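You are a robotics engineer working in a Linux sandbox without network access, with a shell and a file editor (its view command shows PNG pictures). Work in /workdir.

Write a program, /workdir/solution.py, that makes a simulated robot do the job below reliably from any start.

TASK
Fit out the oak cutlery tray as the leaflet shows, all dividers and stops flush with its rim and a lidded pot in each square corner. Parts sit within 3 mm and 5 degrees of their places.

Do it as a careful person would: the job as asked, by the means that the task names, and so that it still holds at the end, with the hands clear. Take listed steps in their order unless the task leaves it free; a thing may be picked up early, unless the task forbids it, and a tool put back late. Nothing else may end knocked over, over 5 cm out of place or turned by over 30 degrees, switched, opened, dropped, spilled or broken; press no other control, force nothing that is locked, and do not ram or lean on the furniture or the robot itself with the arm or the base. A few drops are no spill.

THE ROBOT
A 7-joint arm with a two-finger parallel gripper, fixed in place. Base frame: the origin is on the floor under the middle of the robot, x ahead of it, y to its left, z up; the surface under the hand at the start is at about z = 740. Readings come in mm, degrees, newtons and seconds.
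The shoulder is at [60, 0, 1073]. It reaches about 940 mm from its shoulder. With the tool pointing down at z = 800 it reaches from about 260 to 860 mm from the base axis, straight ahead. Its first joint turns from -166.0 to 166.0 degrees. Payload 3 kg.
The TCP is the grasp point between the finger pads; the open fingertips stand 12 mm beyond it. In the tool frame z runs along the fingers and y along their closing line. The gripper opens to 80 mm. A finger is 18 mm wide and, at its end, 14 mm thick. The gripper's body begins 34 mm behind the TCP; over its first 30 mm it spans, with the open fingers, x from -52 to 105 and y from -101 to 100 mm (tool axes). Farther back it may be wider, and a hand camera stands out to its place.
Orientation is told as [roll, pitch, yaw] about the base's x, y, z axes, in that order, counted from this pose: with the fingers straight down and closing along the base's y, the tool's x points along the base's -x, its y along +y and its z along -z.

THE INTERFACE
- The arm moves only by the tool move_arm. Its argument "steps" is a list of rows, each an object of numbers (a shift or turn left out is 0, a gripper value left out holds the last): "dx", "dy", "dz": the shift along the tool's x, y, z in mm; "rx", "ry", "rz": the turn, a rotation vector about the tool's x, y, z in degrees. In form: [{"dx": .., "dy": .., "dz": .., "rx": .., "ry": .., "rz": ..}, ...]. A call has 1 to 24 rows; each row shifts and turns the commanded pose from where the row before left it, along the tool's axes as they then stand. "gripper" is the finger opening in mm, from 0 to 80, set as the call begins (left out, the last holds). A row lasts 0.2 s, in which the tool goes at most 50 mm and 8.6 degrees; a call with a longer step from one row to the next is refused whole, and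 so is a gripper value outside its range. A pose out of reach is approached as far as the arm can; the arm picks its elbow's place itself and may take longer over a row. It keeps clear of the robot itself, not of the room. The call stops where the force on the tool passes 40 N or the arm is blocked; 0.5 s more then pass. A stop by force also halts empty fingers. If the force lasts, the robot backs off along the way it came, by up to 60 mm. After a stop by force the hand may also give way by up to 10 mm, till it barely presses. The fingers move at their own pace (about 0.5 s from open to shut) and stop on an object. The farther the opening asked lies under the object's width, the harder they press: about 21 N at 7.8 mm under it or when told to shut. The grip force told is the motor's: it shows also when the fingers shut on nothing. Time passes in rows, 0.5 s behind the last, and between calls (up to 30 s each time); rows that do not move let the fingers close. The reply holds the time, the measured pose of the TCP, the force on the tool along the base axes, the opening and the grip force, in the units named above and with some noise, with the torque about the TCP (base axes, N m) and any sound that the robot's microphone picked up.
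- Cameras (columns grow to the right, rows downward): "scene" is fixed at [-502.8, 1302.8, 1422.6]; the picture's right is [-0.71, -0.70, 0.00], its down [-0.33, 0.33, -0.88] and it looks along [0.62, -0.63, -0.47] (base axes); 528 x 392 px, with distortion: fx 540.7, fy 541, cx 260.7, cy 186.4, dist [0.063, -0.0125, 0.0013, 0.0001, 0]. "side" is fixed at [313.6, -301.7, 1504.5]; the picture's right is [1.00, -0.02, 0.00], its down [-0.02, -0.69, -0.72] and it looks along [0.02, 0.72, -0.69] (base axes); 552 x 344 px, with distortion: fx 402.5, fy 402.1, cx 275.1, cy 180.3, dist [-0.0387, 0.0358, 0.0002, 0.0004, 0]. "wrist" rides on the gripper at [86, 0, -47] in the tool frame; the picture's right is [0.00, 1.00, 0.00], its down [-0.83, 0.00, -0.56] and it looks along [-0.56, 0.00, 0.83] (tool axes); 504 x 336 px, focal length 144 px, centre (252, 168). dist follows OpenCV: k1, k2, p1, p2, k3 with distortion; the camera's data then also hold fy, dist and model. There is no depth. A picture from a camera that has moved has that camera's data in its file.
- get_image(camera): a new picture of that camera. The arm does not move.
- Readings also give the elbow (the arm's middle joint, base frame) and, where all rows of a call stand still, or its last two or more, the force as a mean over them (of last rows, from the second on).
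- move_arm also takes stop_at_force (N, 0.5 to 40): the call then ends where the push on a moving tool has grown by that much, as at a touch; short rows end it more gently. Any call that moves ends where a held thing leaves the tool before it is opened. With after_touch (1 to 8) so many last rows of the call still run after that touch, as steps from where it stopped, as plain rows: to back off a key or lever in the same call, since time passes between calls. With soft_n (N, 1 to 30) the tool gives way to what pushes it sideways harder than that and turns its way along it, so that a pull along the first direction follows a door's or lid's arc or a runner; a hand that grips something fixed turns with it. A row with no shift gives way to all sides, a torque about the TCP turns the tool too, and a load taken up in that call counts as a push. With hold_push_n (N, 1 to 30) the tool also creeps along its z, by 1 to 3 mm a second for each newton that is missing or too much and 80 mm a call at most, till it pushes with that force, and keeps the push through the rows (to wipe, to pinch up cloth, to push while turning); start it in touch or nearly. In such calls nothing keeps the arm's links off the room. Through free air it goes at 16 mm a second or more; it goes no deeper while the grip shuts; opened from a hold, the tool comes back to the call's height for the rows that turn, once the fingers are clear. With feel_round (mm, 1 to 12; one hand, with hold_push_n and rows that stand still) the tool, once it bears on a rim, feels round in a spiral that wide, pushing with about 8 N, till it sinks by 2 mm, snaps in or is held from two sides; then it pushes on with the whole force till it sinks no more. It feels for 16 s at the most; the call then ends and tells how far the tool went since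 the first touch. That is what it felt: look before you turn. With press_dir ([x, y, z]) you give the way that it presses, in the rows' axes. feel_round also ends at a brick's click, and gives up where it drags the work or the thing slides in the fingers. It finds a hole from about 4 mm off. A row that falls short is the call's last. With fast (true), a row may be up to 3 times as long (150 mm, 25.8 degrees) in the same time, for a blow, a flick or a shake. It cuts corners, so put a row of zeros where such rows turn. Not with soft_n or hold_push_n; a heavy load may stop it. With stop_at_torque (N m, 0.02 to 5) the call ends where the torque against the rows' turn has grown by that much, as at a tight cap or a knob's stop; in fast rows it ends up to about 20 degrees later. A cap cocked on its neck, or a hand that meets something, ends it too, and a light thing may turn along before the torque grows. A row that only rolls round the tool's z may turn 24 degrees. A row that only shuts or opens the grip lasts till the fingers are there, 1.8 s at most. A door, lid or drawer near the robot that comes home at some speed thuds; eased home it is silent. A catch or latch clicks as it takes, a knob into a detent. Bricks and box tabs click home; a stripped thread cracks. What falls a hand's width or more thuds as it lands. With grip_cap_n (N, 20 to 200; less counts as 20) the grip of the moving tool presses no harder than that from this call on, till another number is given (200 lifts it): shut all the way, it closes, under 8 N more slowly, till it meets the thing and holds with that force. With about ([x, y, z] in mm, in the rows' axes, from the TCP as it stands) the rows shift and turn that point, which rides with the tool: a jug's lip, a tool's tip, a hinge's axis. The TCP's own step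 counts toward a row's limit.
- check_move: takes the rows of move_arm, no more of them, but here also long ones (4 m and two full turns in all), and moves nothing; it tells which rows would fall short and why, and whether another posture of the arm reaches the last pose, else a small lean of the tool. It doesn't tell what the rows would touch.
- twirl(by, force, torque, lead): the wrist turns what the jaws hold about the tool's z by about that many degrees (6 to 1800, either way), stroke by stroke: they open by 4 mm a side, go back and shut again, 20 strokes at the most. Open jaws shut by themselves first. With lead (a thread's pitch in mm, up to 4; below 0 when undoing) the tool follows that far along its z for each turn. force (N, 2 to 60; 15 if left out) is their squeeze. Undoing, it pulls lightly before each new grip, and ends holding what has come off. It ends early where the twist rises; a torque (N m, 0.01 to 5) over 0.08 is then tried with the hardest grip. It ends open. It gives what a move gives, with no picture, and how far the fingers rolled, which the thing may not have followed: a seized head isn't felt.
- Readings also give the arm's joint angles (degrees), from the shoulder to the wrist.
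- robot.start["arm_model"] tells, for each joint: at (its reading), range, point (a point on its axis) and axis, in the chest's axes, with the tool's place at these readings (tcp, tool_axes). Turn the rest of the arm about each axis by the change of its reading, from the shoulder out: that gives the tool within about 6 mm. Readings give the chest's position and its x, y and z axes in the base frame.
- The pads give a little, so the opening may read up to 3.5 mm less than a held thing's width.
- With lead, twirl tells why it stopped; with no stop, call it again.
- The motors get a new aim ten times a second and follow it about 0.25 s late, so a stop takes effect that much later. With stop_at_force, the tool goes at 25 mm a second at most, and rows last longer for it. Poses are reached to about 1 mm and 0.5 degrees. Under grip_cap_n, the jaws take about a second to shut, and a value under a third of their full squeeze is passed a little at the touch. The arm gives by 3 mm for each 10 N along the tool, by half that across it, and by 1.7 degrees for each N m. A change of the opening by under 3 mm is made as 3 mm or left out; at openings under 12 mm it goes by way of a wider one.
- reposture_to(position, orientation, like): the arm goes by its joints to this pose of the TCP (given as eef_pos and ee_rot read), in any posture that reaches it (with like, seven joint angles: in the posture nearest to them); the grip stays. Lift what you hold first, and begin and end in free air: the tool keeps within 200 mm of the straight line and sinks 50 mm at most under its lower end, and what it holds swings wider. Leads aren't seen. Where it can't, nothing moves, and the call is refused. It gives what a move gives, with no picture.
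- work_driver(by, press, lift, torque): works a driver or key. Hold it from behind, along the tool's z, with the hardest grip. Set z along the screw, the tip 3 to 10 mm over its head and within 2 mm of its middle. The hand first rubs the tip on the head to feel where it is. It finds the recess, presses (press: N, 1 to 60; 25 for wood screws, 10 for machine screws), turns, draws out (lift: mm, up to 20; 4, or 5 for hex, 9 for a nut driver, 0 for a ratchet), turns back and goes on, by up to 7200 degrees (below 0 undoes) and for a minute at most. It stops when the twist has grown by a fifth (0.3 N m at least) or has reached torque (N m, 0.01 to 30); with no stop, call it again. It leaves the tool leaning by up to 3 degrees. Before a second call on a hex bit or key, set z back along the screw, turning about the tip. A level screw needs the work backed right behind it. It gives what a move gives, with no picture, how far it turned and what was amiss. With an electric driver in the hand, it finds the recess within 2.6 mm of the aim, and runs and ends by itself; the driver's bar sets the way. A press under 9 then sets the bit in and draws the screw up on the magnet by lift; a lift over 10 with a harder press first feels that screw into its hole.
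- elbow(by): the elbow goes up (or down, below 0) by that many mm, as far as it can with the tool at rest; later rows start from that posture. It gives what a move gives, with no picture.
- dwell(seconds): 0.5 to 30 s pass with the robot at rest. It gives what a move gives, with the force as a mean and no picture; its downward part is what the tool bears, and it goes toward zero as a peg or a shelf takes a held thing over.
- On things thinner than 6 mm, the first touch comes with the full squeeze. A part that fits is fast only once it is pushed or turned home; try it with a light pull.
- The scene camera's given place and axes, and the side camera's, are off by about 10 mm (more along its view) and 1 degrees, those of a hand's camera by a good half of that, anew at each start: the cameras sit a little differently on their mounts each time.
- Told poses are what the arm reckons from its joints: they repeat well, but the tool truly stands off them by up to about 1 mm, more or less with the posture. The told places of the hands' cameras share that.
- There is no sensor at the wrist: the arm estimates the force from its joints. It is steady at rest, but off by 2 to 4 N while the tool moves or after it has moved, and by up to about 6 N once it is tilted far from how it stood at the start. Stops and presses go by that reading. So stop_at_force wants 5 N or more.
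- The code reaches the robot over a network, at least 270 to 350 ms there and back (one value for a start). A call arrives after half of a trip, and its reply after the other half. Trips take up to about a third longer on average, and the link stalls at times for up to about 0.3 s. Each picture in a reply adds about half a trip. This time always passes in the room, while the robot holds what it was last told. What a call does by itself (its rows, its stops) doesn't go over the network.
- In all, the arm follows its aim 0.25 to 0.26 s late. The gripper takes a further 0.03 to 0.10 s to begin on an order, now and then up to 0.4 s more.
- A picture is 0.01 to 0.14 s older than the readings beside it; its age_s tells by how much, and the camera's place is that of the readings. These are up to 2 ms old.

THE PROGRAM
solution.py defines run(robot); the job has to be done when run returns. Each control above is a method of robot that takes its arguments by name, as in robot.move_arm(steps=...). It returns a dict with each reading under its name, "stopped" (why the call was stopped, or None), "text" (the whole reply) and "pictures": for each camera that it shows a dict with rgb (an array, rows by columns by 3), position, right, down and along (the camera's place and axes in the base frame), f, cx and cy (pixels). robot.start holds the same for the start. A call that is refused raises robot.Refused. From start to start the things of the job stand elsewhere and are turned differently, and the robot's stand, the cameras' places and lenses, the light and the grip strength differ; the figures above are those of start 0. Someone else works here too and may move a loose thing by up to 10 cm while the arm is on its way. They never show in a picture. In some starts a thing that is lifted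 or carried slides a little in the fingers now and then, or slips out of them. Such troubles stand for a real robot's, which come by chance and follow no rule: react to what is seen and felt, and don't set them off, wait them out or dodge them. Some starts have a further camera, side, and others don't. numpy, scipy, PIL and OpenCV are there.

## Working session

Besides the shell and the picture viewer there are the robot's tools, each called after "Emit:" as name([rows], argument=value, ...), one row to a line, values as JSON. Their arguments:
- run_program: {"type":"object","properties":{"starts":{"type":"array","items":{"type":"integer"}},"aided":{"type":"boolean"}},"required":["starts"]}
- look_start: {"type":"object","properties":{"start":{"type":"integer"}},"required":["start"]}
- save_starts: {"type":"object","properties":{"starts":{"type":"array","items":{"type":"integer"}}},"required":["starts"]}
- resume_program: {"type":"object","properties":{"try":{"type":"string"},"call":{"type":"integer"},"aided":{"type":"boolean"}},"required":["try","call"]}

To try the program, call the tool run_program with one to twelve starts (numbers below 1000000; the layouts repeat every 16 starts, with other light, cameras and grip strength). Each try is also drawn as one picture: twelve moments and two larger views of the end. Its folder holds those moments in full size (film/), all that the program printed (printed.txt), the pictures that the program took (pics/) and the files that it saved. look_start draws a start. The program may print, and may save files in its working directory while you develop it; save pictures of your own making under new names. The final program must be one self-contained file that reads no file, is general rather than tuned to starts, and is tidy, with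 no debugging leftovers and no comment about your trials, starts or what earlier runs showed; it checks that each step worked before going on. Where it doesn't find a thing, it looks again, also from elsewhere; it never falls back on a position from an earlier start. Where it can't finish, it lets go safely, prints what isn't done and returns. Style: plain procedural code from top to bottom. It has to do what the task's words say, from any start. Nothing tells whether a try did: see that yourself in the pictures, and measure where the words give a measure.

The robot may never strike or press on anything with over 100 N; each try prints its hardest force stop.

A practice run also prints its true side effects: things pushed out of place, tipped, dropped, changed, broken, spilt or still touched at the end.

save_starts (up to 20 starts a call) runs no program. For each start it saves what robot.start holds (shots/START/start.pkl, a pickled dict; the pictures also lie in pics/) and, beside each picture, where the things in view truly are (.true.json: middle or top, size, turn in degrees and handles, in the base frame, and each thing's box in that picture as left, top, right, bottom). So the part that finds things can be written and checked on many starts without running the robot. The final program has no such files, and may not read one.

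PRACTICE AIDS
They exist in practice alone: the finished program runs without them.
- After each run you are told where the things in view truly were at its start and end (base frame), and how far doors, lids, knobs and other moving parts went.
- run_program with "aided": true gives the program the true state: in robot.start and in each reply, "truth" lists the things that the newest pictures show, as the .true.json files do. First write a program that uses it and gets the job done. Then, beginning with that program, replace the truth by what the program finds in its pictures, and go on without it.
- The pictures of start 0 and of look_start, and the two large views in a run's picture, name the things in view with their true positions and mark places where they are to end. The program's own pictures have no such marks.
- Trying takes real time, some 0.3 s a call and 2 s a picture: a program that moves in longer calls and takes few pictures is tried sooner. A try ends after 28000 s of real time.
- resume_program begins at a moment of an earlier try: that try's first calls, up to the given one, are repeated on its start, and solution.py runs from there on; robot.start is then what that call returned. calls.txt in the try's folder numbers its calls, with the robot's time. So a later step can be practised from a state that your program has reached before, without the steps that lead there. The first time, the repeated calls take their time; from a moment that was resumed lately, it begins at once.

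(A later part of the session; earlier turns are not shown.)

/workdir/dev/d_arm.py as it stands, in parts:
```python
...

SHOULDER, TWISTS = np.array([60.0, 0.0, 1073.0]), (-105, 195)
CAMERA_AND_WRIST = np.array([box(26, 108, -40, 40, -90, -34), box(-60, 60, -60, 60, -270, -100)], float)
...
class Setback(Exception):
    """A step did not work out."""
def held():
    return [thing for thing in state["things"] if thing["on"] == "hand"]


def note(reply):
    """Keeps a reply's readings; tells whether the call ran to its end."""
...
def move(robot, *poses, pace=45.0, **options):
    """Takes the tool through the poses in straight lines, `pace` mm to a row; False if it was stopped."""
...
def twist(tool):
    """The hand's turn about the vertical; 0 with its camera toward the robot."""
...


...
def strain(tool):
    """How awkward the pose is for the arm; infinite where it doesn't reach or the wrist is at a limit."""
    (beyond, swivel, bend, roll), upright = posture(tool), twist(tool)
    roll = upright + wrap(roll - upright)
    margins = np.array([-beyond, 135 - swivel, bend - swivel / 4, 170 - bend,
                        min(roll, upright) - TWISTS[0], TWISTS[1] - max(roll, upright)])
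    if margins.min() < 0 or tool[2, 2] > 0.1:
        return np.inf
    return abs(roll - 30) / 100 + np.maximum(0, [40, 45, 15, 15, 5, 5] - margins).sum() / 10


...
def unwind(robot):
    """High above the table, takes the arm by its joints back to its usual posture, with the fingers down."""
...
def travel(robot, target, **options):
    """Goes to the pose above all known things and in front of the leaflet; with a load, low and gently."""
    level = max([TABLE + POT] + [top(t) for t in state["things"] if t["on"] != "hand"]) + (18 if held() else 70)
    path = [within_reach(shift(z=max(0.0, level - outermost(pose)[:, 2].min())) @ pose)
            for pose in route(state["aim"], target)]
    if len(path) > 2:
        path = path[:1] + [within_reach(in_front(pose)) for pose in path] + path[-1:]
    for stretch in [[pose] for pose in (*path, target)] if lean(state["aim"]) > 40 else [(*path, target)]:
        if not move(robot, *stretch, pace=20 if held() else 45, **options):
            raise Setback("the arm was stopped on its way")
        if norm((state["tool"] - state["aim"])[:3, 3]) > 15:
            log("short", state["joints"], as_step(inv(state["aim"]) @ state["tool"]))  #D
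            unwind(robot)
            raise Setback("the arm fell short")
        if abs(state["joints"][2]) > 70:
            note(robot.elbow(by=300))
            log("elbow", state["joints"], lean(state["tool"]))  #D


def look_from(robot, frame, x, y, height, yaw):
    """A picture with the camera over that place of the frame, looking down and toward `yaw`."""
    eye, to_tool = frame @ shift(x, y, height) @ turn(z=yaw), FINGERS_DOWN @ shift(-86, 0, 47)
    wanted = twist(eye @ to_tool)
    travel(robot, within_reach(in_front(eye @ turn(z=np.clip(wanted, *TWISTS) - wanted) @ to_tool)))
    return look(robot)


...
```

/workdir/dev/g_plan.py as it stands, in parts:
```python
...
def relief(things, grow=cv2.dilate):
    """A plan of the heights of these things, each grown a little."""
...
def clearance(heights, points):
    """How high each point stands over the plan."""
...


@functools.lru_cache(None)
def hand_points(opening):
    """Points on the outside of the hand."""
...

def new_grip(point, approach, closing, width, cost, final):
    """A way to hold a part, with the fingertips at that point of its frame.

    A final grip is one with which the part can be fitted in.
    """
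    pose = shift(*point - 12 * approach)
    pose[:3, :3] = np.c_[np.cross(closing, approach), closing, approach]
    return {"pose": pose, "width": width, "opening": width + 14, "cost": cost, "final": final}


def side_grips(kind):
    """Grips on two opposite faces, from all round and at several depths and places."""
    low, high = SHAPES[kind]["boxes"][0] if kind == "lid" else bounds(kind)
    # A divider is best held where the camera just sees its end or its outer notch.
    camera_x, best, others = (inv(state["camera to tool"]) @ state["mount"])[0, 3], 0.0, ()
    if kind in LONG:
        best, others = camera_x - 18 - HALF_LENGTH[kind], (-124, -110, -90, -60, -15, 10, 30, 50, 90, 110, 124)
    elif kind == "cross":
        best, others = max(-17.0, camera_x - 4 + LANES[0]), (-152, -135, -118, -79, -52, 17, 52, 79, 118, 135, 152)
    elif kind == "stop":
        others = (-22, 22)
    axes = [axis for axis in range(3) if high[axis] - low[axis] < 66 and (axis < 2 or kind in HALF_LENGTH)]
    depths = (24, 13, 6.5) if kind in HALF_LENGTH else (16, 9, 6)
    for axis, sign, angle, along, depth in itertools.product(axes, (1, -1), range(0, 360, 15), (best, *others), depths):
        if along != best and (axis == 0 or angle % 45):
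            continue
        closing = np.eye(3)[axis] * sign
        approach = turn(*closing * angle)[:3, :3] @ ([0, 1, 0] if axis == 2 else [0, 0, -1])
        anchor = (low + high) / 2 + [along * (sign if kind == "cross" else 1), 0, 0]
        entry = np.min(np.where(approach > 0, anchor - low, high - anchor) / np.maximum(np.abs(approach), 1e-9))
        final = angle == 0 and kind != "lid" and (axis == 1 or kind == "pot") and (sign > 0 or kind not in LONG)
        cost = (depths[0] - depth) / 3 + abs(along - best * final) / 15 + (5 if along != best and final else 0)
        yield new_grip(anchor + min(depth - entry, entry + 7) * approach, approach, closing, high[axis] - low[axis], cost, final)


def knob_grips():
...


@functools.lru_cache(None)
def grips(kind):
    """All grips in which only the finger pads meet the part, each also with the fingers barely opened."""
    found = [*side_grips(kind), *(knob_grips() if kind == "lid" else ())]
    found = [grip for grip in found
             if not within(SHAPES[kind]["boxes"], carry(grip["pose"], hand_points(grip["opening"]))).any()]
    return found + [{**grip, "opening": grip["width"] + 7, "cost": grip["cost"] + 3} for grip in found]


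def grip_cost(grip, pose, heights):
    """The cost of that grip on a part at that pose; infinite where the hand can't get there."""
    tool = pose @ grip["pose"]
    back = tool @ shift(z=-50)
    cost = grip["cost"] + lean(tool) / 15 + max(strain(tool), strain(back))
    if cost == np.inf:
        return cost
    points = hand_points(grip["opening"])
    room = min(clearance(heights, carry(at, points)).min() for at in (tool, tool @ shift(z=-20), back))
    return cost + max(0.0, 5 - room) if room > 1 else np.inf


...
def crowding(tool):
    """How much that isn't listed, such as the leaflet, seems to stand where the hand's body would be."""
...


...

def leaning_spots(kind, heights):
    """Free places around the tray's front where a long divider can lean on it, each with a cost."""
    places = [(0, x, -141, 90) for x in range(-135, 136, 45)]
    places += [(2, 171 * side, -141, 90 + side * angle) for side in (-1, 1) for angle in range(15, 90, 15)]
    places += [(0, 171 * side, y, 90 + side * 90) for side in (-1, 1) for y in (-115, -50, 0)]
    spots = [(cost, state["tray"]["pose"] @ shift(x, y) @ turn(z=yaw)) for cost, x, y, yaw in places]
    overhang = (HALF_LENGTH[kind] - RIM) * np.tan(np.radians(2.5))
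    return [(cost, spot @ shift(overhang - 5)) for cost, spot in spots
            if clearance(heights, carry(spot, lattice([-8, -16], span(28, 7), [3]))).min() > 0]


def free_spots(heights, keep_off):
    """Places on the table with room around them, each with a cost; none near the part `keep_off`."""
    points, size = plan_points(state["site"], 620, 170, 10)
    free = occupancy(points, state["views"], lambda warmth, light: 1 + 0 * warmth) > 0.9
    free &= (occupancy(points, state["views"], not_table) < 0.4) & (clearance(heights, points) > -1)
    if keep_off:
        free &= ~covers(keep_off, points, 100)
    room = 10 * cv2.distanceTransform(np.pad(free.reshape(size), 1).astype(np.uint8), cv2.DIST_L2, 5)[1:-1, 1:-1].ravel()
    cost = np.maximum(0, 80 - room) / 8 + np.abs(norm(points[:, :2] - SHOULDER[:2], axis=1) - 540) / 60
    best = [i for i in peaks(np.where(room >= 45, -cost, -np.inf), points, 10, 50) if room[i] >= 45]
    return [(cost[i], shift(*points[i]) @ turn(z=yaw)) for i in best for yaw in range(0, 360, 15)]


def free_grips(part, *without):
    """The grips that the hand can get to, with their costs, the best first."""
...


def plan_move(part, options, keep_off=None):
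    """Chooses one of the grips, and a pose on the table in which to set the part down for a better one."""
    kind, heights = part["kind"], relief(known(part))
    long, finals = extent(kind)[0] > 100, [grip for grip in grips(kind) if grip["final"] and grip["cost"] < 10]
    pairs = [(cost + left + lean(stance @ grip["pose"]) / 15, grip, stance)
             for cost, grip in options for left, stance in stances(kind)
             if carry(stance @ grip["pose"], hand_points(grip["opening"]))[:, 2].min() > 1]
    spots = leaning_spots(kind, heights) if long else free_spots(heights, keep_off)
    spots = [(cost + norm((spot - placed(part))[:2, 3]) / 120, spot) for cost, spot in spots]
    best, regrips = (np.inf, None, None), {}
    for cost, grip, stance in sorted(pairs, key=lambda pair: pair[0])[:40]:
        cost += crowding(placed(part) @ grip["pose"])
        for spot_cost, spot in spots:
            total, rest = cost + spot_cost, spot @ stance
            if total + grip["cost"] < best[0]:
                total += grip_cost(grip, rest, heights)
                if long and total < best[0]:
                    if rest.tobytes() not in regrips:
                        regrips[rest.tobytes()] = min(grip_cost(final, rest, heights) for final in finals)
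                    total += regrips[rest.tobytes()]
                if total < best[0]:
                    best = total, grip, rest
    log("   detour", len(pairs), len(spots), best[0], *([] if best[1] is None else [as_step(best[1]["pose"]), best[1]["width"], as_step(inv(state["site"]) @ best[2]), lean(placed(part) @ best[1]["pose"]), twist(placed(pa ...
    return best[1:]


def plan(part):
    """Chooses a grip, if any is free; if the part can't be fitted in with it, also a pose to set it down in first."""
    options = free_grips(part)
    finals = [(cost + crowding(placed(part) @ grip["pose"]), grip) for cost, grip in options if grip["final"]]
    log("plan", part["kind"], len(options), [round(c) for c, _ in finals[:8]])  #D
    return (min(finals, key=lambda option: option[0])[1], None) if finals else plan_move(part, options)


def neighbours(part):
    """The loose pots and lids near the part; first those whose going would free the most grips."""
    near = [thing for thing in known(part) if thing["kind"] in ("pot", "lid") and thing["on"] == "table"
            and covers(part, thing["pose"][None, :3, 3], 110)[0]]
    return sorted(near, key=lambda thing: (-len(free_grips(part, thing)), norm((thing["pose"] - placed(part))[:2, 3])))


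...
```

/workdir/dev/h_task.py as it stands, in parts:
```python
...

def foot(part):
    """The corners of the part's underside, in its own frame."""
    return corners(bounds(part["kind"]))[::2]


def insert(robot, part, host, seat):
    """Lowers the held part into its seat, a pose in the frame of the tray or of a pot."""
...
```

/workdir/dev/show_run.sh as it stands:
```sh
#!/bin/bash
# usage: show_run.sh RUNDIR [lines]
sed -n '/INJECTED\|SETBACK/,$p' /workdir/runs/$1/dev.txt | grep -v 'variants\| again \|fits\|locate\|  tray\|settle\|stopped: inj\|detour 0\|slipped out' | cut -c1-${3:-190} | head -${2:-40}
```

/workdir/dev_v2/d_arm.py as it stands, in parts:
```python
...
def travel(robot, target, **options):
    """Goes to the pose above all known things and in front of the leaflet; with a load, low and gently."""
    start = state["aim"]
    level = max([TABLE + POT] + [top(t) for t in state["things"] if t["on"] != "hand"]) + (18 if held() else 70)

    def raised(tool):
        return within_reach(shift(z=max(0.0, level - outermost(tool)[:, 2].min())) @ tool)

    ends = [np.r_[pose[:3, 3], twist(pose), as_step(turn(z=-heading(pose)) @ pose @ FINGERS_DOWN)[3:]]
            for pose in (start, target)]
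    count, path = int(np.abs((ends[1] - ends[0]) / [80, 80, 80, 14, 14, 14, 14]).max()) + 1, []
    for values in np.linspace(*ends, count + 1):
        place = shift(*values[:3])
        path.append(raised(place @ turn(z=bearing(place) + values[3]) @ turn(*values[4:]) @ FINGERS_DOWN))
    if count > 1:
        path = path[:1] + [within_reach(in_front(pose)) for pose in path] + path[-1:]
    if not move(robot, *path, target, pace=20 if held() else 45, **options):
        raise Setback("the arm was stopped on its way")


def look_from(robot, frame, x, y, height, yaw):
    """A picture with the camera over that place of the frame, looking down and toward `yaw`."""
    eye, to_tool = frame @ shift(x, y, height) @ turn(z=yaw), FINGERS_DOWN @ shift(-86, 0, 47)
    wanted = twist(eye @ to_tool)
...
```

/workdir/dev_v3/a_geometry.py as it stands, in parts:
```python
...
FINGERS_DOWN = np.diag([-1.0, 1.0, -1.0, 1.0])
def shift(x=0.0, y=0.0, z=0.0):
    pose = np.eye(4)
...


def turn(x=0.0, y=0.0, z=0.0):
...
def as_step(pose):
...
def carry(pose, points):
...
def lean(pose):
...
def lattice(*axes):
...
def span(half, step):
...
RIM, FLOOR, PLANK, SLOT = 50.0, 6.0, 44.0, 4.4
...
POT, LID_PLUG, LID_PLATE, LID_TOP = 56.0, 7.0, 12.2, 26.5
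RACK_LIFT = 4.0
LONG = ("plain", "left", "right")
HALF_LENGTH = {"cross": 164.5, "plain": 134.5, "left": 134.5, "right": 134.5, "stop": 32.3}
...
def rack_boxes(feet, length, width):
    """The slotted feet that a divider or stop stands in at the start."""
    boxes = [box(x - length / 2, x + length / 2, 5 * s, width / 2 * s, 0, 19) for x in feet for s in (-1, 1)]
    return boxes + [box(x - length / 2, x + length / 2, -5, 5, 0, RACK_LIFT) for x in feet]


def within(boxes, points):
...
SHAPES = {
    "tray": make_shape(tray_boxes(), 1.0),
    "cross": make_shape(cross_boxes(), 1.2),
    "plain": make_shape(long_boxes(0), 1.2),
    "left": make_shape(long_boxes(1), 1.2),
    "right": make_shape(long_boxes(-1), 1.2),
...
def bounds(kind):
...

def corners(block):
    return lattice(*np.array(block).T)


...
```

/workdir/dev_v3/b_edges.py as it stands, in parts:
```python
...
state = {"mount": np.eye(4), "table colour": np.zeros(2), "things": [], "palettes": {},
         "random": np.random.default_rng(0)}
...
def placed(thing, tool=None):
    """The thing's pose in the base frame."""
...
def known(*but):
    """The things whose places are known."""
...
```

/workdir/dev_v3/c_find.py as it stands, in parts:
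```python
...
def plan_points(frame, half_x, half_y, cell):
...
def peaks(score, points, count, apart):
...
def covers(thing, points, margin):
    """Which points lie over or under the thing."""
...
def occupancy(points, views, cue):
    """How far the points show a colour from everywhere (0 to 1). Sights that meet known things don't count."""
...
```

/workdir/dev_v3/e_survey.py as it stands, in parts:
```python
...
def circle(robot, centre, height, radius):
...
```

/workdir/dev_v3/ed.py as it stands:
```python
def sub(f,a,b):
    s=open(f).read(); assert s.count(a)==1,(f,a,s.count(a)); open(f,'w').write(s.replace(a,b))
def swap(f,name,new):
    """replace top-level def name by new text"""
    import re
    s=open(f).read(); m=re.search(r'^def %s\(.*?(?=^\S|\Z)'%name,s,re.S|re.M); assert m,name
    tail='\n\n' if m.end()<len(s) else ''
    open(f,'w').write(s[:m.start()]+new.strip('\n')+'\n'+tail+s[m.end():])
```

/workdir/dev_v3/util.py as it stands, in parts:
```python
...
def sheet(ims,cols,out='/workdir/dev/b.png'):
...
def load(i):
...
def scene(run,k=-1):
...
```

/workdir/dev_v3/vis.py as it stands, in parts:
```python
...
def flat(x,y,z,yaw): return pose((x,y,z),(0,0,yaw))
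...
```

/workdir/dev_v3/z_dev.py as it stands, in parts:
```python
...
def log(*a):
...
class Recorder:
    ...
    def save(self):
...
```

View /workdir/start0/pics/000_side.png

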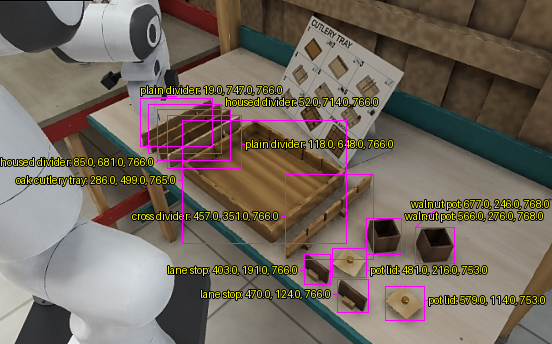

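```bash
cd /workdir/dev; cat > t5.py <<'E'
exec(open('util.py').read())
cal=pickle.load(open('/workdir/dev/cal.pkl','rb'))
for i in range(16):
    P=cal[i][1]
    if carry(inv(P),SHOULDER)[1]>0: P=P@turn(z=180)
    s=carry(inv(P),SHOULDER)
    print(i,as_step(P)[[0,1,5]],s[:2].round(),[round(norm(s[:2]-p)) for p in ([-430,-20],[0,-195],[290,-20])], [round(min(strain(P@shift(*p,14)@turn(z=a)@FINGERS_DOWN) for a in A),1) for p,A in (([-430,-20],(0,)),([-430,-20],(180,)),([-430,-20],(90,-90)),([0,-195],(90,)),([0,-195],(-90,)))])
E
OMP_NUM_THREADS=1 python3 t5.py; python3 - <<'E'
import json,glob
f=sorted(glob.glob('/workdir/shots/*/pics/*side.true.json'))[:1]
print(f); print(open(f[0]).read()[:1500])
E
cat /workdir/runs/019_start20/printed.txt | head -30
```

```text
0 [285.76 498.08 -44.95] [ 192. -512.] [793, 371, 502] [inf, inf, inf, np.float64(1.9), np.float64(2.4)]
1 [654.34  49.76 -90.05] [  50. -594.] [749, 402, 622] [inf, np.float64(0.8), np.float64(1.3), np.float64(1.3), np.float64(2.3)]
2 [357.05 568.34 -45.03] [ 192. -612.] [859, 459, 600] [inf, inf, inf, np.float64(0.9), np.float64(1.6)]
3 [357.13 569.09 -45.04] [ 193. -612.] [860, 460, 600] [inf, inf, inf, np.float64(0.8), np.float64(1.6)]
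4 [ 568.94 -426.83 -134.94] [  57. -662.] [806, 470, 683] [inf, inf, inf, np.float64(0.6), np.float64(1.6)]
5 [285.96 569.26 -44.96] [ 242. -562.] [864, 440, 545] [inf, inf, inf, np.float64(1.1), np.float64(1.7)]
6 [655.24 150.   -89.98] [ 150. -595.] [817, 427, 592] [inf, inf, inf, np.float64(1.1), np.float64(1.9)]
7 [286.29 498.4  -44.99] [ 192. -512.] [794, 371, 502] [inf, inf, inf, np.float64(1.8), np.float64(2.4)]
8 [316.29 462.75 -44.96] [ 146. -509.] [755, 346, 509] [inf, np.float64(1.3), np.float64(2.0), np.float64(0.5), np.float64(1.3)]
9 [321.4  392.29 -44.96] [  92. -462.] [684, 283, 485] [inf, np.float64(0.1), np.float64(0.8), np.float64(0.8), np.float64(1.6)]
10 [504.95 149.85 -90.09] [ 151. -445.] [719, 292, 447] [inf, np.float64(0.1), np.float64(0.8), np.float64(0.8), np.float64(1.4)]
11 [554.8   49.21 -90.03] [  49. -495.] [675, 304, 532] [inf, np.float64(0.1), np.float64(0.8), np.float64(0.5), np.float64(1.5)]
12 [357.45 569.21 -44.96] [ 192. -613.] [859, 460, 601] [inf, inf, inf, np.float64(0.8), np.float64(1.6)]
13 [321.49 462.47 -45.05] [ 143. -512.] [755, 347, 513] [inf, np.float64(1.3), np.float64(2.0), np.float64(2.0), np.float64(2.8)]
14 [392.53 533.77 -45.02] [ 143. -613.] [824, 441, 611] [inf, inf, inf, np.float64(1.0), np.float64(1.8)]
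15 [321.1  463.96 -44.94] [ 143. -513.] [756, 349, 514] [inf, np.float64(1.4), np.float64(2.1), np.float64(2.0), np.float64(2.7)]
['/workdir/shots/0/pics/000_side.true.json']
{"time_s": 0.0, "things": [{"name": "cross divider", "centre": [457.0, 351.0, 766.0], "size": [329.0, 8.0, 44.0], "yaw": 45.0, "tilt": 0, "foot_top_z": [744.0, 788.0], "box": [285, 174, 373, 259]}, {"name": "housed divider", "centre": [52.0, 714.0, 766.0], "size": [8.0, 269.0, 44.0], "yaw": -45.0, "tilt": 0, "foot_top_z": [744.0, 788.0], "box": [148, 104, 221, 153]}, {"name": "plain divider", "centre": [118.0, 648.0, 766.0], "size": [8.0, 269.0, 44.0], "yaw": -45.0, "tilt": 0, "foot_top_z": [744.0, 788.0], "box": [167, 115, 241, 168]}, {"name": "plain divider", "centre": [19.0, 747.0, 766.0], "size": [8.0, 269.0, 44.0], "yaw": -45.0, "tilt": 0, "foot_top_z": [744.0, 788.0], "box": [140, 98, 212, 146]}, {"name": "housed divider", "centre": [85.0, 681.0, 766.0], "size": [8.0, 269.0, 44.0], "yaw": -45.0, "tilt": 0, "foot_top_z": [744.0, 788.0], "box": [157, 109, 230, 160]}, {"name": "lane stop", "centre": [403.0, 191.0, 766.0], "size": [65.0, 8.0, 44.0], "yaw": -45.0, "tilt": 0, "foot_top_z": [744.0, 788.0], "box": [304, 254, 330, 284]}, {"name": "walnut pot", "centre": [566.0, 276.0, 768.0], "size": [56.0, 56.0, 56.0], "yaw": 7.0, "tilt": 0, "foot_top_z": [740.0, 796.0], "box": [366, 218, 401, 254]}, {"name": "pot lid", "centre": [481.0, 216.0, 753.0], "size": [56.0, 56.0, 26.0], "yaw": -37.0, "tilt": 0, "foot_top_z": [740.0, 766.0], "box": [332, 248, 366, 277]}, {"name": "lane stop", "centre": [470.0, 124.0, 766.0], "size": [65.0, 8.0, 44.0], "yaw": -45.0, "tilt": 0, "foot_top
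cross divider: it slipped out of the fingers
cross divider: it is no longer where it was
Not fitted: cross divider
```

```bash
cd /workdir/dev; python3 - <<'E'
from PIL import Image
import glob
fs=[sorted(glob.glob(f'/workdir/shots/{s}/pics/*scene.png'))[0] for s in sorted([p.split('/')[-1] for p in glob.glob('/workdir/shots/*')],key=int)[:16] if glob.glob(f'/workdir/shots/{s}/pics/*scene.png')]
print(len(fs))
ims=[Image.open(f).convert('RGB').resize((440,327)) for f in fs[:12]]
M=Image.new('RGB',(440*4,327*3))
for i,t in enumerate(ims): M.paste(t,((i%4)*440,(i//4)*327))
M.save('b.png')
E
```

```text
16
```

```bash
cd /workdir/dev; cat > t6.py <<'E'
exec(open('util.py').read())
cal=pickle.load(open('/workdir/dev/cal.pkl','rb'))
ims=[]
for i in range(16):
    P=cal[i][1]
    if carry(inv(P),SHOULDER)[1]>0: P=P@turn(z=180)
    T={}
    for f in glob.glob(f'/workdir/shots/{i}/pics/*.true.json'):
        for t in json.load(open(f))['things']: T[(t['name'],tuple(t['centre']))]=t
    im=np.full((260,560,3),255,'u1'); out=[]
    def px(p): return (np.array(p)[...,:2]*[.5,-.5]+[230,150]).astype(np.int32)
    for t in T.values():
        Q=inv(P)@shift(*t['centre'])@turn(z=t['yaw']); s=np.array(t['size'])/2
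        cv2.polylines(im,[px(carry(Q,[[-s[0],-s[1],0],[s[0],-s[1],0],[s[0],s[1],0],[-s[0],s[1],0]]))],True,(200,0,0) if 'walnut' in t['name'] else (0,0,0))
        if 'pot' in t['name'] or 'cross' in t['name'] or 'leaf' in t['name']: out.append((t['name'][:5],*Q[:2,3].round().astype(int).tolist()))
    s=carry(inv(P),SHOULDER); cv2.circle(im,px(s).tolist(),395,(0,160,0)); cv2.putText(im,str(i),(5,20),0,.6,(0,0,0))
    ims.append(im); print(i,sorted(out))
sheet(ims,3)
E
OMP_NUM_THREADS=1 python3 t6.py
```

```text
0 [('cross', 225, 17), ('pot l', 337, -62), ('pot l', 479, -65), ('walnu', 355, 41), ('walnu', 455, 98)]
1 [('cross', 225, 17), ('pot l', 440, 61), ('pot l', 490, -109), ('walnu', 337, 50), ('walnu', 417, 156)]
2 [('cross', 225, 17), ('pot l', 299, 60), ('pot l', 339, 190), ('walnu', 311, -34), ('walnu', 522, -98)]
3 [('cross', 226, 16), ('pot l', 298, 15), ('pot l', 515, -46), ('walnu', 397, 13), ('walnu', 399, 113)]
4 [('cross', 226, 16), ('pot l', 404, -74), ('pot l', 464, 24), ('walnu', 305, 163), ('walnu', 330, 61)]
5 [('cross', 226, 16), ('pot l', 388, -75), ('pot l', 514, -21), ('walnu', 342, 34), ('walnu', 403, 140)]
6 [('cross', 225, 16), ('pot l', 324, -47), ('pot l', 522, -99), ('walnu', 303, 51), ('walnu', 410, 158)]
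7 [('cross', 225, 16), ('pot l', 321, -60), ('pot l', 459, 17), ('walnu', 285, 60), ('walnu', 292, 207)]
8 [('cross', 229, 20), ('pot l', 396, -63), ('pot l', 484, -17), ('walnu', 316, -31), ('walnu', 440, 155)]
9 [('cross', 225, 16), ('pot l', 289, 139), ('pot l', 316, -59), ('walnu', 338, 32), ('walnu', 509, -98)]
10 [('cross', 225, 16), ('pot l', 307, -62), ('pot l', 443, 82), ('walnu', 336, 101), ('walnu', 499, -76)]
11 [('cross', 224, 16), ('pot l', 309, 11), ('pot l', 419, 123), ('walnu', 299, 111), ('walnu', 525, 12)]
12 [('cross', 225, 16), ('pot l', 307, 84), ('pot l', 400, 9), ('walnu', 465, -76), ('walnu', 479, 118)]
13 [('cross', 225, 16), ('leafl', -69, 297), ('pot l', 265, 255), ('pot l', 306, -73), ('walnu', 414, -55), ('walnu', 469, 91)]
14 [('cross', 225, 16), ('pot l', 289, -32), ('pot l', 437, 16), ('walnu', 323, 87), ('walnu', 521, -1)]
15 [('cross', 226, 15), ('pot l', 248, 255), ('pot l', 481, -71), ('walnu', 453, 54), ('walnu', 471, 145)]
```

View /workdir/dev/b.png

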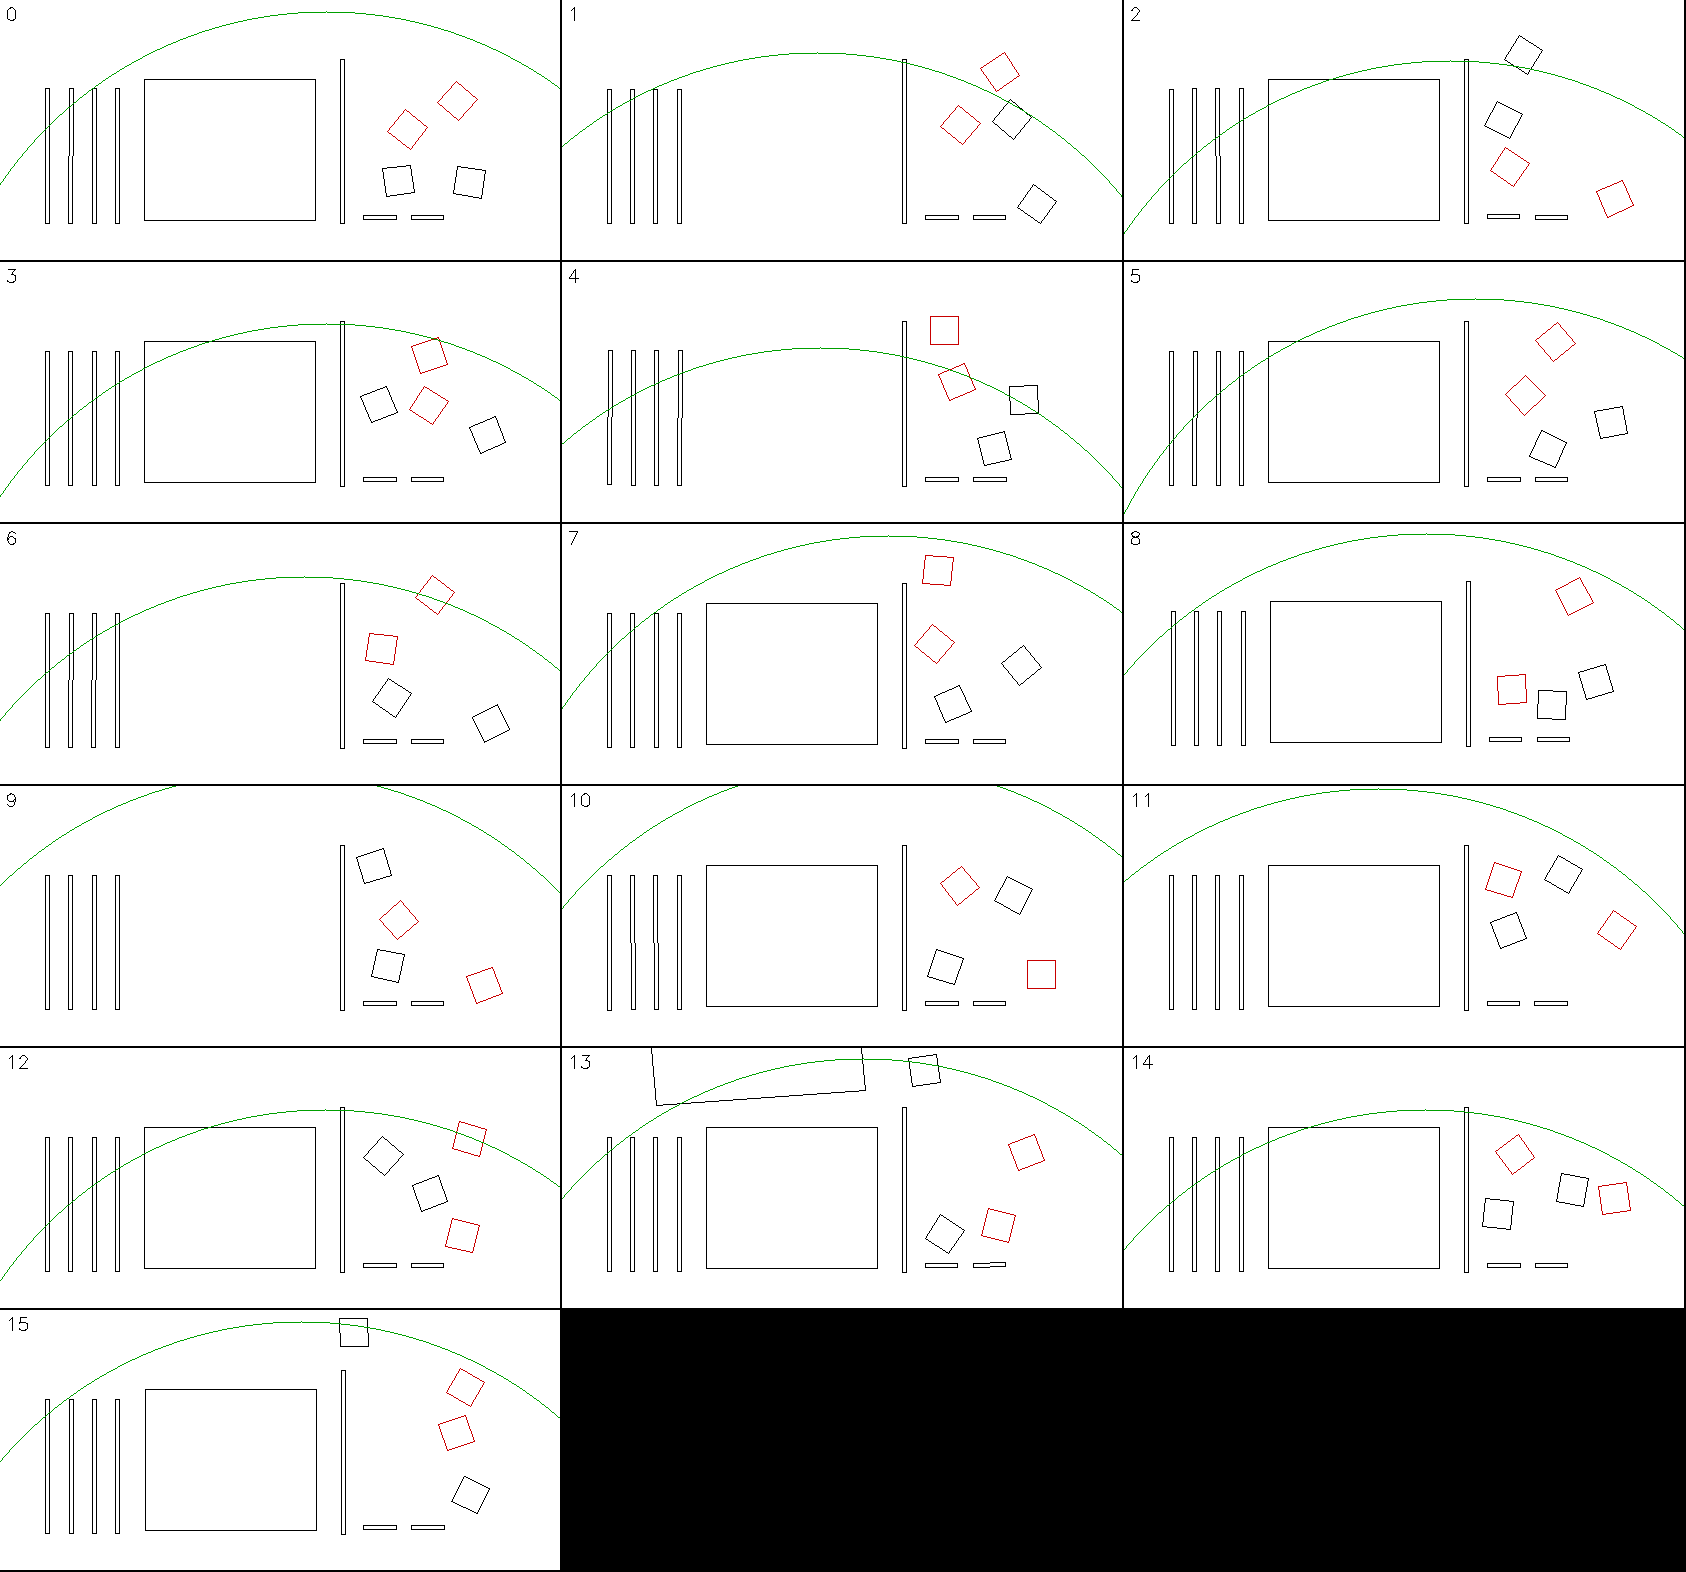

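```bash
cd /workdir/dev; bash show_run.sh 019_start20 30 220; cat cases.py; cat t2.py
```

```text
144s c77 INJECTED DROP cross [450.40 -567.90 848.80]
176s c91 found True [429.75 -638.19 744.77 88.81 -19.61 -19.33] up -0.01 [cross divider [-0.52 0.16 -0.63] -25.00 90]
176s c91 plan cross 0 []
176s c91    slides 14 2 24 [60 60]
176s c91    detour 316 240 7.95 [0.00 0.00 52.00 127.28 -127.28 0.00] 56.00 [530.00 -100.00 0.00 0.00 0.00 -14.98] 0.10 42.69 0.00 [-53.51 0.00 48.62 25.01]
176s c91 make room pot
193s c94 pre-grasp pot 28 0.31 [0.12 -3.08 -0.09 0.09 0.02 -1.44]
193s c94 SETBACK cross it is no longer where it was
220s c107 found True [319.85 -704.31 740.17 -0.46 -0.39 155.68] up 1.00 [walnut pot [0.34 0.41 -0.17] 156.00 0]
220s c107 plan cross 0 []
220s c107    slides 14 10 27 [60 60 60 60 60 60]
220s c107    detour 316 240 5.41 [0.00 0.00 52.00 180.00 -0.00 0.00] 56.00 [530.00 -100.00 0.00 -0.00 -0.00 -104.98] 0.44 45.46 0.00 [-53.51 0.00 48.62 25.01]
220s c107 make room pot
236s c110 pre-grasp pot 33 0.58 [-0.76 -0.31 -0.68 0.00 -0.09 0.78]
241s c112 gripped 55.40 [0.13 -0.21 -0.10 0.04 -0.22 -0.14]
260s c124 set down [-0.13 -0.02 0.45 0.19 -0.08 -0.06] [-0.40 -0.40 1.30]
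263s c126 plan cross 0 []
263s c126    slides 14 10 180 [24 26 26 26 43 43]
263s c126 slide [420.52 -658.16 760.63 121.38 132.91 0.00] [-19.98 0.81 0.00]
273s c128 stopped: stopped in row 17: the force on the tool changed by as much  [-0.40 0.20 1.30] [420.80 -658.60 760.20]
273s c128    pressing [-0.47 0.23 0.43 0.10 0.20 -0.31] [-0.40 0.20 1.30]
275s c129    slid [-0.68 1.40 0.53 -0.10 -0.00 0.09] [0.60 -0.80 6.30]
283s c133 drift [-0.51 -0.78 3.10 -0.00 -0.20 -0.33]
301s c143 found True [411.31 -638.98 744.16 88.78 -19.86 -19.54] up -0.01 [cross divider [0.02 -0.09 -0.01] -25.00 90]
301s c143 plan cross 4 []
301s c143    detour 12 23 inf
301s c143    slides 14 15 189 [26 27 32 35 37 37]
301s c143    detour 36 240 21.81 [0.00 -14.17 52.54 -110.40 110.40 29.58] 56.00 [-470.00 -100.00 0.00 0.00 0.00 0.02] 30.02 17.15 30.00 [-74.14 47.55 28.65 -84.75]
301s c143 make room pot
320s c147 pre-grasp pot 41 0.60 [0.19 -0.09 -0.52 -0.04 0.07 -0.11]
exec(open('util.py').read())
import os
NM={"cross":"cross","stop":"stop","pot":"walnut pot","lid":"lid","plain":"plain div","left":"housed","right":"housed"}
os.makedirs('cases',exist_ok=True)
for a in sys.argv[1:]:
  for d in sorted(glob.glob(f'/workdir/runs/{a}*')):
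    run=d.split('/')[-1]
    if not os.path.exists(d+'/snapshots.pkl'): continue
    S=pickle.load(open(d+'/snapshots.pkl','rb'))
    if not S: continue
    start,calls=pickle.load(open(d+'/calls.pkl','rb')); V=run_views(run); done=[]; pal=None
    for k,(st,part,ns) in enumerate(S):
        if not part['lost']: continue
        state.update(st)
        T={(t['name'],tuple(t['centre'])):t for n in ns for t in calls[V[n]['call']-1][2].get('truth') or [] if NM[part['kind']] in t['name']}
        mids=[carry(placed(t),bounds(t['kind']).mean(0)) for t in known()]
        T=[t for t in T.values() if min(norm(np.array(t['centre'])-m) for m in mids)>12]
        if len(T)!=1: continue
        t=T[0]; c=np.array(t['centre']); eye=np.mean([camera(V[n])[:3,3] for n in ns],0)
        if norm((c-part['pose'][:3,3])[:2])>170 or norm((c-eye)[:2])>190 or any(kk==part['kind'] and norm(c-x)<6 for kk,x in done): continue
        done.append((part['kind'],c))
        if 'palettes' not in st:
            if pal is None:
                things,sv=pickle.load(open(d+'/survey.pkl','rb'))
                state.update(things=things,tray=things[0],palettes={}); learn_colours([V[n] for n in sv]); pal=state['palettes']; pal['right']=pal['left']
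            st['palettes']=pal
        pickle.dump((st,part,[V[n] for n in ns],t),open(f'cases/{run}_{k}.pkl','wb'))
        print(run,k,part['kind'],c-carry(inv(np.eye(4)),[0,0,0]),t['tilt'])
exec(open('util.py').read())
def planview(part,half=260,k=1.6):
    H=relief(None); S=state['site']; c=carry(inv(S)@placed(part),bounds(part['kind']).mean(0))
    pts,size=plan_points(S@shift(c[0],0),half,220,1/k)
    h=(pts[:,2]-clearance(H,pts)-TABLE).reshape(size).T[::-1]
    im=cv2.applyColorMap(np.clip(h*3,0,255).astype('u1'),cv2.COLORMAP_TURBO)[...,::-1].copy()
    for p in carry(inv(S@shift(c[0],0))@placed(part),SHAPES[part['kind']]['point']):
        cv2.circle(im,(int((p[0]+half)*k),int((220-p[1])*k)),0,(255,255,255))
    return im
ims=[]
for s in (20,23,26,27):
    st,part,views=pickle.load(open(f'stuck/016_{s}.pkl','rb')); state.update(st)
    print(s,part['kind'],as_step(inv(state['site'])@placed(part)),(inv(state['site'])@placed(part))[:3,:3].T, 'shoulder',carry(inv(state['site']),SHOULDER))
    ims.append(planview(part))
sheet(ims,2)
```

```bash
cd /workdir; cp -r dev dev_v4 2>/dev/null; cd dev; cat > e1.py <<'E'
from ed import *
sub('d_arm.py','''    for stretch in [[pose] for pose in (*path, target)] if lean(state["aim"]) > 40 else [(*path, target)]:
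        if not move(robot, *stretch, pace=20 if held() else 45, **options):
            raise Setback("the arm was stopped on its way")
        if norm((state["tool"] - state["aim"])[:3, 3]) > 15:
            log("short", state["joints"], as_step(inv(state["aim"]) @ state["tool"]))  #D
            unwind(robot)
            raise Setback("the arm fell short")
        if abs(state["joints"][2]) > 70:
            note(robot.elbow(by=300))
            log("elbow", state["joints"], lean(state["tool"]))  #D
''','''    if not move(robot, *path, target, pace=20 if held() else 45, **options):
        raise Setback("the arm was stopped on its way")
    if norm((state["tool"] - target)[:3, 3]) > 15:
        log("short", state["joints"], as_step(inv(target) @ state["tool"]))  #D
        unwind(robot)
        raise Setback("the arm fell short")
''')
sub('d_arm.py','(-105, 195)','(-110, 203)')
sub('d_arm.py','[40, 45, 15, 15, 5, 5]','[40, 45, 15, 15, 12, 12]')
sub('d_arm.py','np.clip(wanted, *TWISTS)','np.clip(wanted, TWISTS[0] + 8, TWISTS[1] - 8)')

swap('g_plan.py','new_grip','''
def new_grip(point, approach, closing, width, cost, final):
    """A way to hold a part, with the fingertips at that point of its frame.

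    A final grip is one with which the part can be fitted in. The fingers come to the pose "entry";
    where that differs from "pose", the part is turned as they close.
    """
    pose = shift(*point - 12 * approach)
    pose[:3, :3] = np.c_[np.cross(closing, approach), closing, approach]
    return {"pose": pose, "entry": pose, "width": width, "opening": width + 14, "cost": cost, "final": final}
''')
sub('g_plan.py','''        final = angle == 0 and kind != "lid" and (axis == 1 or kind == "pot") and (sign > 0 or kind not in LONG)
''','''        final = angle == 0 and kind != "lid" and (axis == 1 or kind == "pot") and (sign > 0 or kind not in LONG)
        final = final and abs(along) < high[0] - 15
''')
sub('g_plan.py','''@functools.lru_cache(None)
def grips(kind):''','''def askew(grip, kind):
    """Grips like this one on a plank that leans. One taken by its faces is righted, one taken by its edges is not."""
    by_faces, section = grip["width"] < 10, corners(bounds(kind))
    if abs(grip["pose"][0, 0]) < 0.99 or (by_faces and carry(inv(grip["pose"]), section)[:, 2].min() > 0):
        return
    for angle in (-45, -30, -15, 15, 30, 45) if by_faces else (-24, -12, 12, 24):
        entry = grip["pose"] @ turn(x=angle)
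        _, across, deep = carry(inv(entry), section).T
        _, _, straight = carry(inv(grip["pose"]), section).T
        if by_faces:
            depth, slope = 12 - straight.min(), np.tan(np.radians(angle))
            width = 8 * np.hypot(1, slope) + depth * abs(slope)
            entry = entry @ shift(0, (deep.min() + depth / 2) * slope, deep.min() + depth - 12)
            yield {**grip, "entry": entry, "opening": width + 10, "cost": grip["cost"] + 3 + abs(angle) / 4}
        else:
            low = max(deep[across.argmin()], deep[across.argmax()])
            entry = entry @ shift(0, (across.min() + across.max()) / 2, max(0.0, low + 3 - 12))
            yield {**grip, "pose": entry, "entry": entry, "width": np.ptp(across), "cost": grip["cost"] + abs(angle) / 3}


@functools.lru_cache(None)
def grips(kind):''')
swap('g_plan.py','grips','''
def grips(kind):
    """All grips in which only the finger pads meet the part, each also with the fingers opened less wide."""
    found = [*side_grips(kind), *(knob_grips() if kind == "lid" else ())]
    found += [other for grip in found if kind in HALF_LENGTH for other in askew(grip, kind)]
    found = [grip for grip in found
             if not within(SHAPES[kind]["boxes"], carry(grip["entry"], hand_points(round(grip["opening"])))).any()]
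    return found + [{**grip, "opening": grip["opening"] - 7, "cost": grip["cost"] + 3} for grip in found]
''')
swap('g_plan.py','grip_cost','''
def hand_cost(tool, opening, heights):
    """The cost of bringing the hand to that pose along its fingers; infinite where it can't get there."""
    back = tool @ shift(z=-50)
    cost = lean(tool) / 15 + max(strain(tool), strain(back))
    if cost == np.inf:
        return cost
    points = hand_points(round(opening))
    room = min(clearance(heights, carry(at, points)).min() for at in (tool, tool @ shift(z=-20), back))
    return cost + max(0.0, 5 - room) if room > 1 else np.inf


def grip_cost(grip, pose, heights):
    return grip["cost"] + hand_cost(pose @ grip["entry"], grip["opening"], heights)
''')
swap('g_plan.py','stances','''
def resting(kind, tipped):
    """The pose of a part that is turned so, with its middle over the origin and its lowest corner at that level."""
    points = np.concatenate([corners(block) for block in SHAPES[kind]["boxes"]])
    return shift(*-carry(tipped, bounds(kind).mean(0))[:2], -carry(tipped, points)[:, 2].min()) @ tipped


def stances(kind):
    """The ways in which a part may be set down at a spot, each with a cost for what is then left to do.

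    A long divider is set down beside the rack: upright, or with its top edge on the rack's feet,
    or, if it is upside down, so that it tips over and lies flat.
    """
    if is_long(kind):
        ways = [turn(z=yaw) for yaw in (90, -90)]
        propped = shift(PLANK / 2 - 11, 0, 4) @ turn(y=-90) @ shift(z=-PLANK / 2)
        return ([(0, shift(14) @ way) for way in ways]
                + [(26 - tilt / 4, shift(z=RACK_TOP) @ turn(y=tilt) @ propped @ way) for tilt in (0, 12, 24) for way in ways]
                + [(40, shift(16) @ resting(kind, turn(y=200) @ way)) for way in ways])
    on_end, on_side = [turn(y=90), turn(y=-90)], [turn(x=90), turn(x=-90)]
    if kind == "stop":
        options = [(0, np.eye(4))] + [(20, pose) for pose in on_end] + [(40, pose) for pose in on_side]
    else:
        tilts, others = ((15,), on_end + on_side) if kind == "pot" else ((25, 40, 55, 70), [turn(y=180)])
        options = [(tilt / 3, turn(z=yaw) @ turn(y=tilt) @ turn(z=-yaw)) for tilt in tilts for yaw in (0, 90, 180, 270)]
        options += [(0, np.eye(4))] + [(40, pose) for pose in others]
    return [(cost, resting(kind, pose)) for cost, pose in options]
''')
swap('g_plan.py','leaning_spots','''
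def bench(along=0.0):
    """A frame on the table at the side of the cross divider's rack, with x pointing away from rack and tray."""
    for rack in state["things"]:
        if rack["kind"] == "cross rack":
            sides = [rack["pose"] @ shift(along) @ turn(z=yaw) @ shift(19) for yaw in (90, -90)]
            return max(sides, key=lambda side: norm((side - state["site"])[:2, 3]))
    raise Setback("there is no rack to set it down by")


def bench_room(kind):
    """A place beside the rack for a long divider, and the points of the table that have to be clear for it."""
    place = bench(26 if kind == "cross" else 4)
    return place, carry(place, lattice(range(6, 62, 5), span(HALF_LENGTH[kind] + 4, 4), [0]))


def in_the_way(part):
    """The pots and lids that stand where a long divider is to be set down."""
    points = bench_room(part["kind"])[1]
    return [thing for thing in loose_ware(part) if clearance(relief([thing]), points).min() < -1]
''')
swap('g_plan.py','free_spots','''
def free_spots(heights, keep_off):
    """Places on the table with room around them, each with a cost; none near the points `keep_off`."""
    points, size = plan_points(state["site"], 620, 170, 10)
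    free = occupancy(points, state["views"], lambda warmth, light: 1 + 0 * warmth) > 0.9
    free &= (occupancy(points, state["views"], not_table) < 0.4) & (clearance(heights, points) > -1)
    for point in keep_off[::5]:
        free &= norm((points - point)[:, :2], axis=1) > 70
    room = 10 * cv2.distanceTransform(np.pad(free.reshape(size), 1).astype(np.uint8), cv2.DIST_L2, 5)[1:-1, 1:-1].ravel()
    cost = np.maximum(0, 80 - room) / 8 + np.abs(norm(points[:, :2] - SHOULDER[:2], axis=1) - 540) / 60
    best = [i for i in peaks(np.where(room >= 45, -cost, -np.inf), points, 10, 50) if room[i] >= 45]
    return [(cost[i], shift(*points[i]) @ turn(z=yaw)) for i in best for yaw in range(0, 360, 15)]
''')
swap('g_plan.py','plan_move','''
def plan_move(part, options, keep_off=(), without=()):
    """Chooses one of the grips, and a pose on the table in which to set the part down for a better one."""
    kind, heights = part["kind"], relief(known(part, *without))
    pairs = [(cost + left + lean(stance @ grip["pose"]) / 15, grip, stance)
             for cost, grip in options for left, stance in stances(kind)
             if carry(stance @ grip["pose"], hand_points(round(grip["opening"])))[:, 2].min() > 1]
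    spots = [(0, bench_room(kind)[0])] if is_long(kind) else free_spots(heights, keep_off)
    spots = [(cost + norm((spot - placed(part))[:2, 3]) / 120, spot) for cost, spot in spots]
    best = np.inf, None, None
    for cost, grip, stance in sorted(pairs, key=lambda pair: pair[0])[:4000 // (len(spots) + 20)]:
        cost += crowding(placed(part) @ grip["entry"])
        for spot_cost, spot in spots:
            if cost + spot_cost < best[0]:
                total = cost + spot_cost + hand_cost(spot @ stance @ grip["pose"], grip["width"] + 12, heights)
                if total < best[0]:
                    best = total, grip, spot @ stance
    log("   detour", len(pairs), len(spots), best[0], *([] if best[1] is None else [as_step(best[1]["pose"]), best[1]["width"], as_step(inv(state["site"]) @ best[2]), lean(placed(part) @ best[1]["entry"]), twist(placed(part) @ best[1]["entry"]), lean(best[2] @ best[1]["pose"]), twist(best[2] @ best[1]["pose"])]))  #D
    return best[1:]
''')
sub('g_plan.py','''(cost + crowding(placed(part) @ grip["pose"]), grip) for cost, grip in options if grip["final"]]''','''(cost + crowding(placed(part) @ grip["entry"]), grip) for cost, grip in options if grip["final"]]''')
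swap('g_plan.py','neighbours','''
def loose_ware(part):
    """The pots and lids on the table, but for this part."""
    return [thing for thing in known(part) if thing["kind"] in ("pot", "lid") and thing["on"] == "table"]


def neighbours(part):
    """The loose pots and lids near the part; first those whose going would free the most grips."""
    near = [thing for thing in loose_ware(part) if covers(part, thing["pose"][None, :3, 3], 110)[0]]
    return sorted(near, key=lambda thing: (-len(free_grips(part, thing)), norm((thing["pose"] - placed(part))[:2, 3])))


def plan_righting(part):
    """For a divider that leans on the rack's feet, top edge up: from where to where the shut fingers push it upright."""
    pose, heights = inv(bench()) @ placed(part), relief(known(part))
    edge = carry(pose, foot(part))
    if pose[0, 2] > -0.2 or pose[2, 2] < 0.2 or np.abs(edge[:, 0] - 24).max() > 22 or edge[:, 2].max() > 12:
        return None
    options = []
    for along, height, yaw in itertools.product((-70, -45, -20, 5), (3, 7, 12), (0, 180)):
        tool = bench(along) @ shift(z=height) @ turn(z=yaw) @ FINGERS_DOWN @ shift(z=-12)
        start, end = (shift(*bench()[:3, 0] * x) @ tool for x in (edge[:, 0].max() + 15, 17))
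        cost = hand_cost(start, 0, heights) + hand_cost(end, 0, heights) + height / 2 + abs(along + 20) / 30
        options.append((cost, start, shift(*bench()[:3, 0] * -3) @ end))
    cost, start, end = min(options, key=lambda option: option[0])
    log("   righting", cost, as_step(inv(bench()) @ start), edge[:, 0], pose[2, 2])  #D
    return (start, end) if cost < np.inf else None
''')
sub('a_geometry.py','RACK_LIFT = 4.0','RACK_LIFT, RACK_TOP = 4.0, 19.0')
sub('a_geometry.py','width / 2 * s, 0, 19)','width / 2 * s, 0, RACK_TOP)')
sub('a_geometry.py','''def corners(block):
    return lattice(*np.array(block).T)
''','''def is_long(kind):
    return kind == "cross" or kind in LONG


def corners(block):
    return lattice(*np.array(block).T)


def foot(part):
    """The corners of the part's underside, in its own frame."""
    return corners(bounds(part["kind"]))[::2]
''')
sub('h_task.py','''def foot(part):
    """The corners of the part's underside, in its own frame."""
    return corners(bounds(part["kind"]))[::2]


''','')
E
python3 e1.py; sed -n '/^def presses/,$p' g_plan.py | head -5
```

```text
def presses(part):
    """Poses of the shut fingers on top of the part, in the base frame, each with a cost."""
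    kind, pose = part["kind"], placed(part)
    for along in np.unique(span(0.6, 0.3) * extent(kind)[0] / 2 * (extent(kind)[0] > 100)):
        middle = carry(pose, bounds(kind).mean(0) + [along, 0, 0])
```

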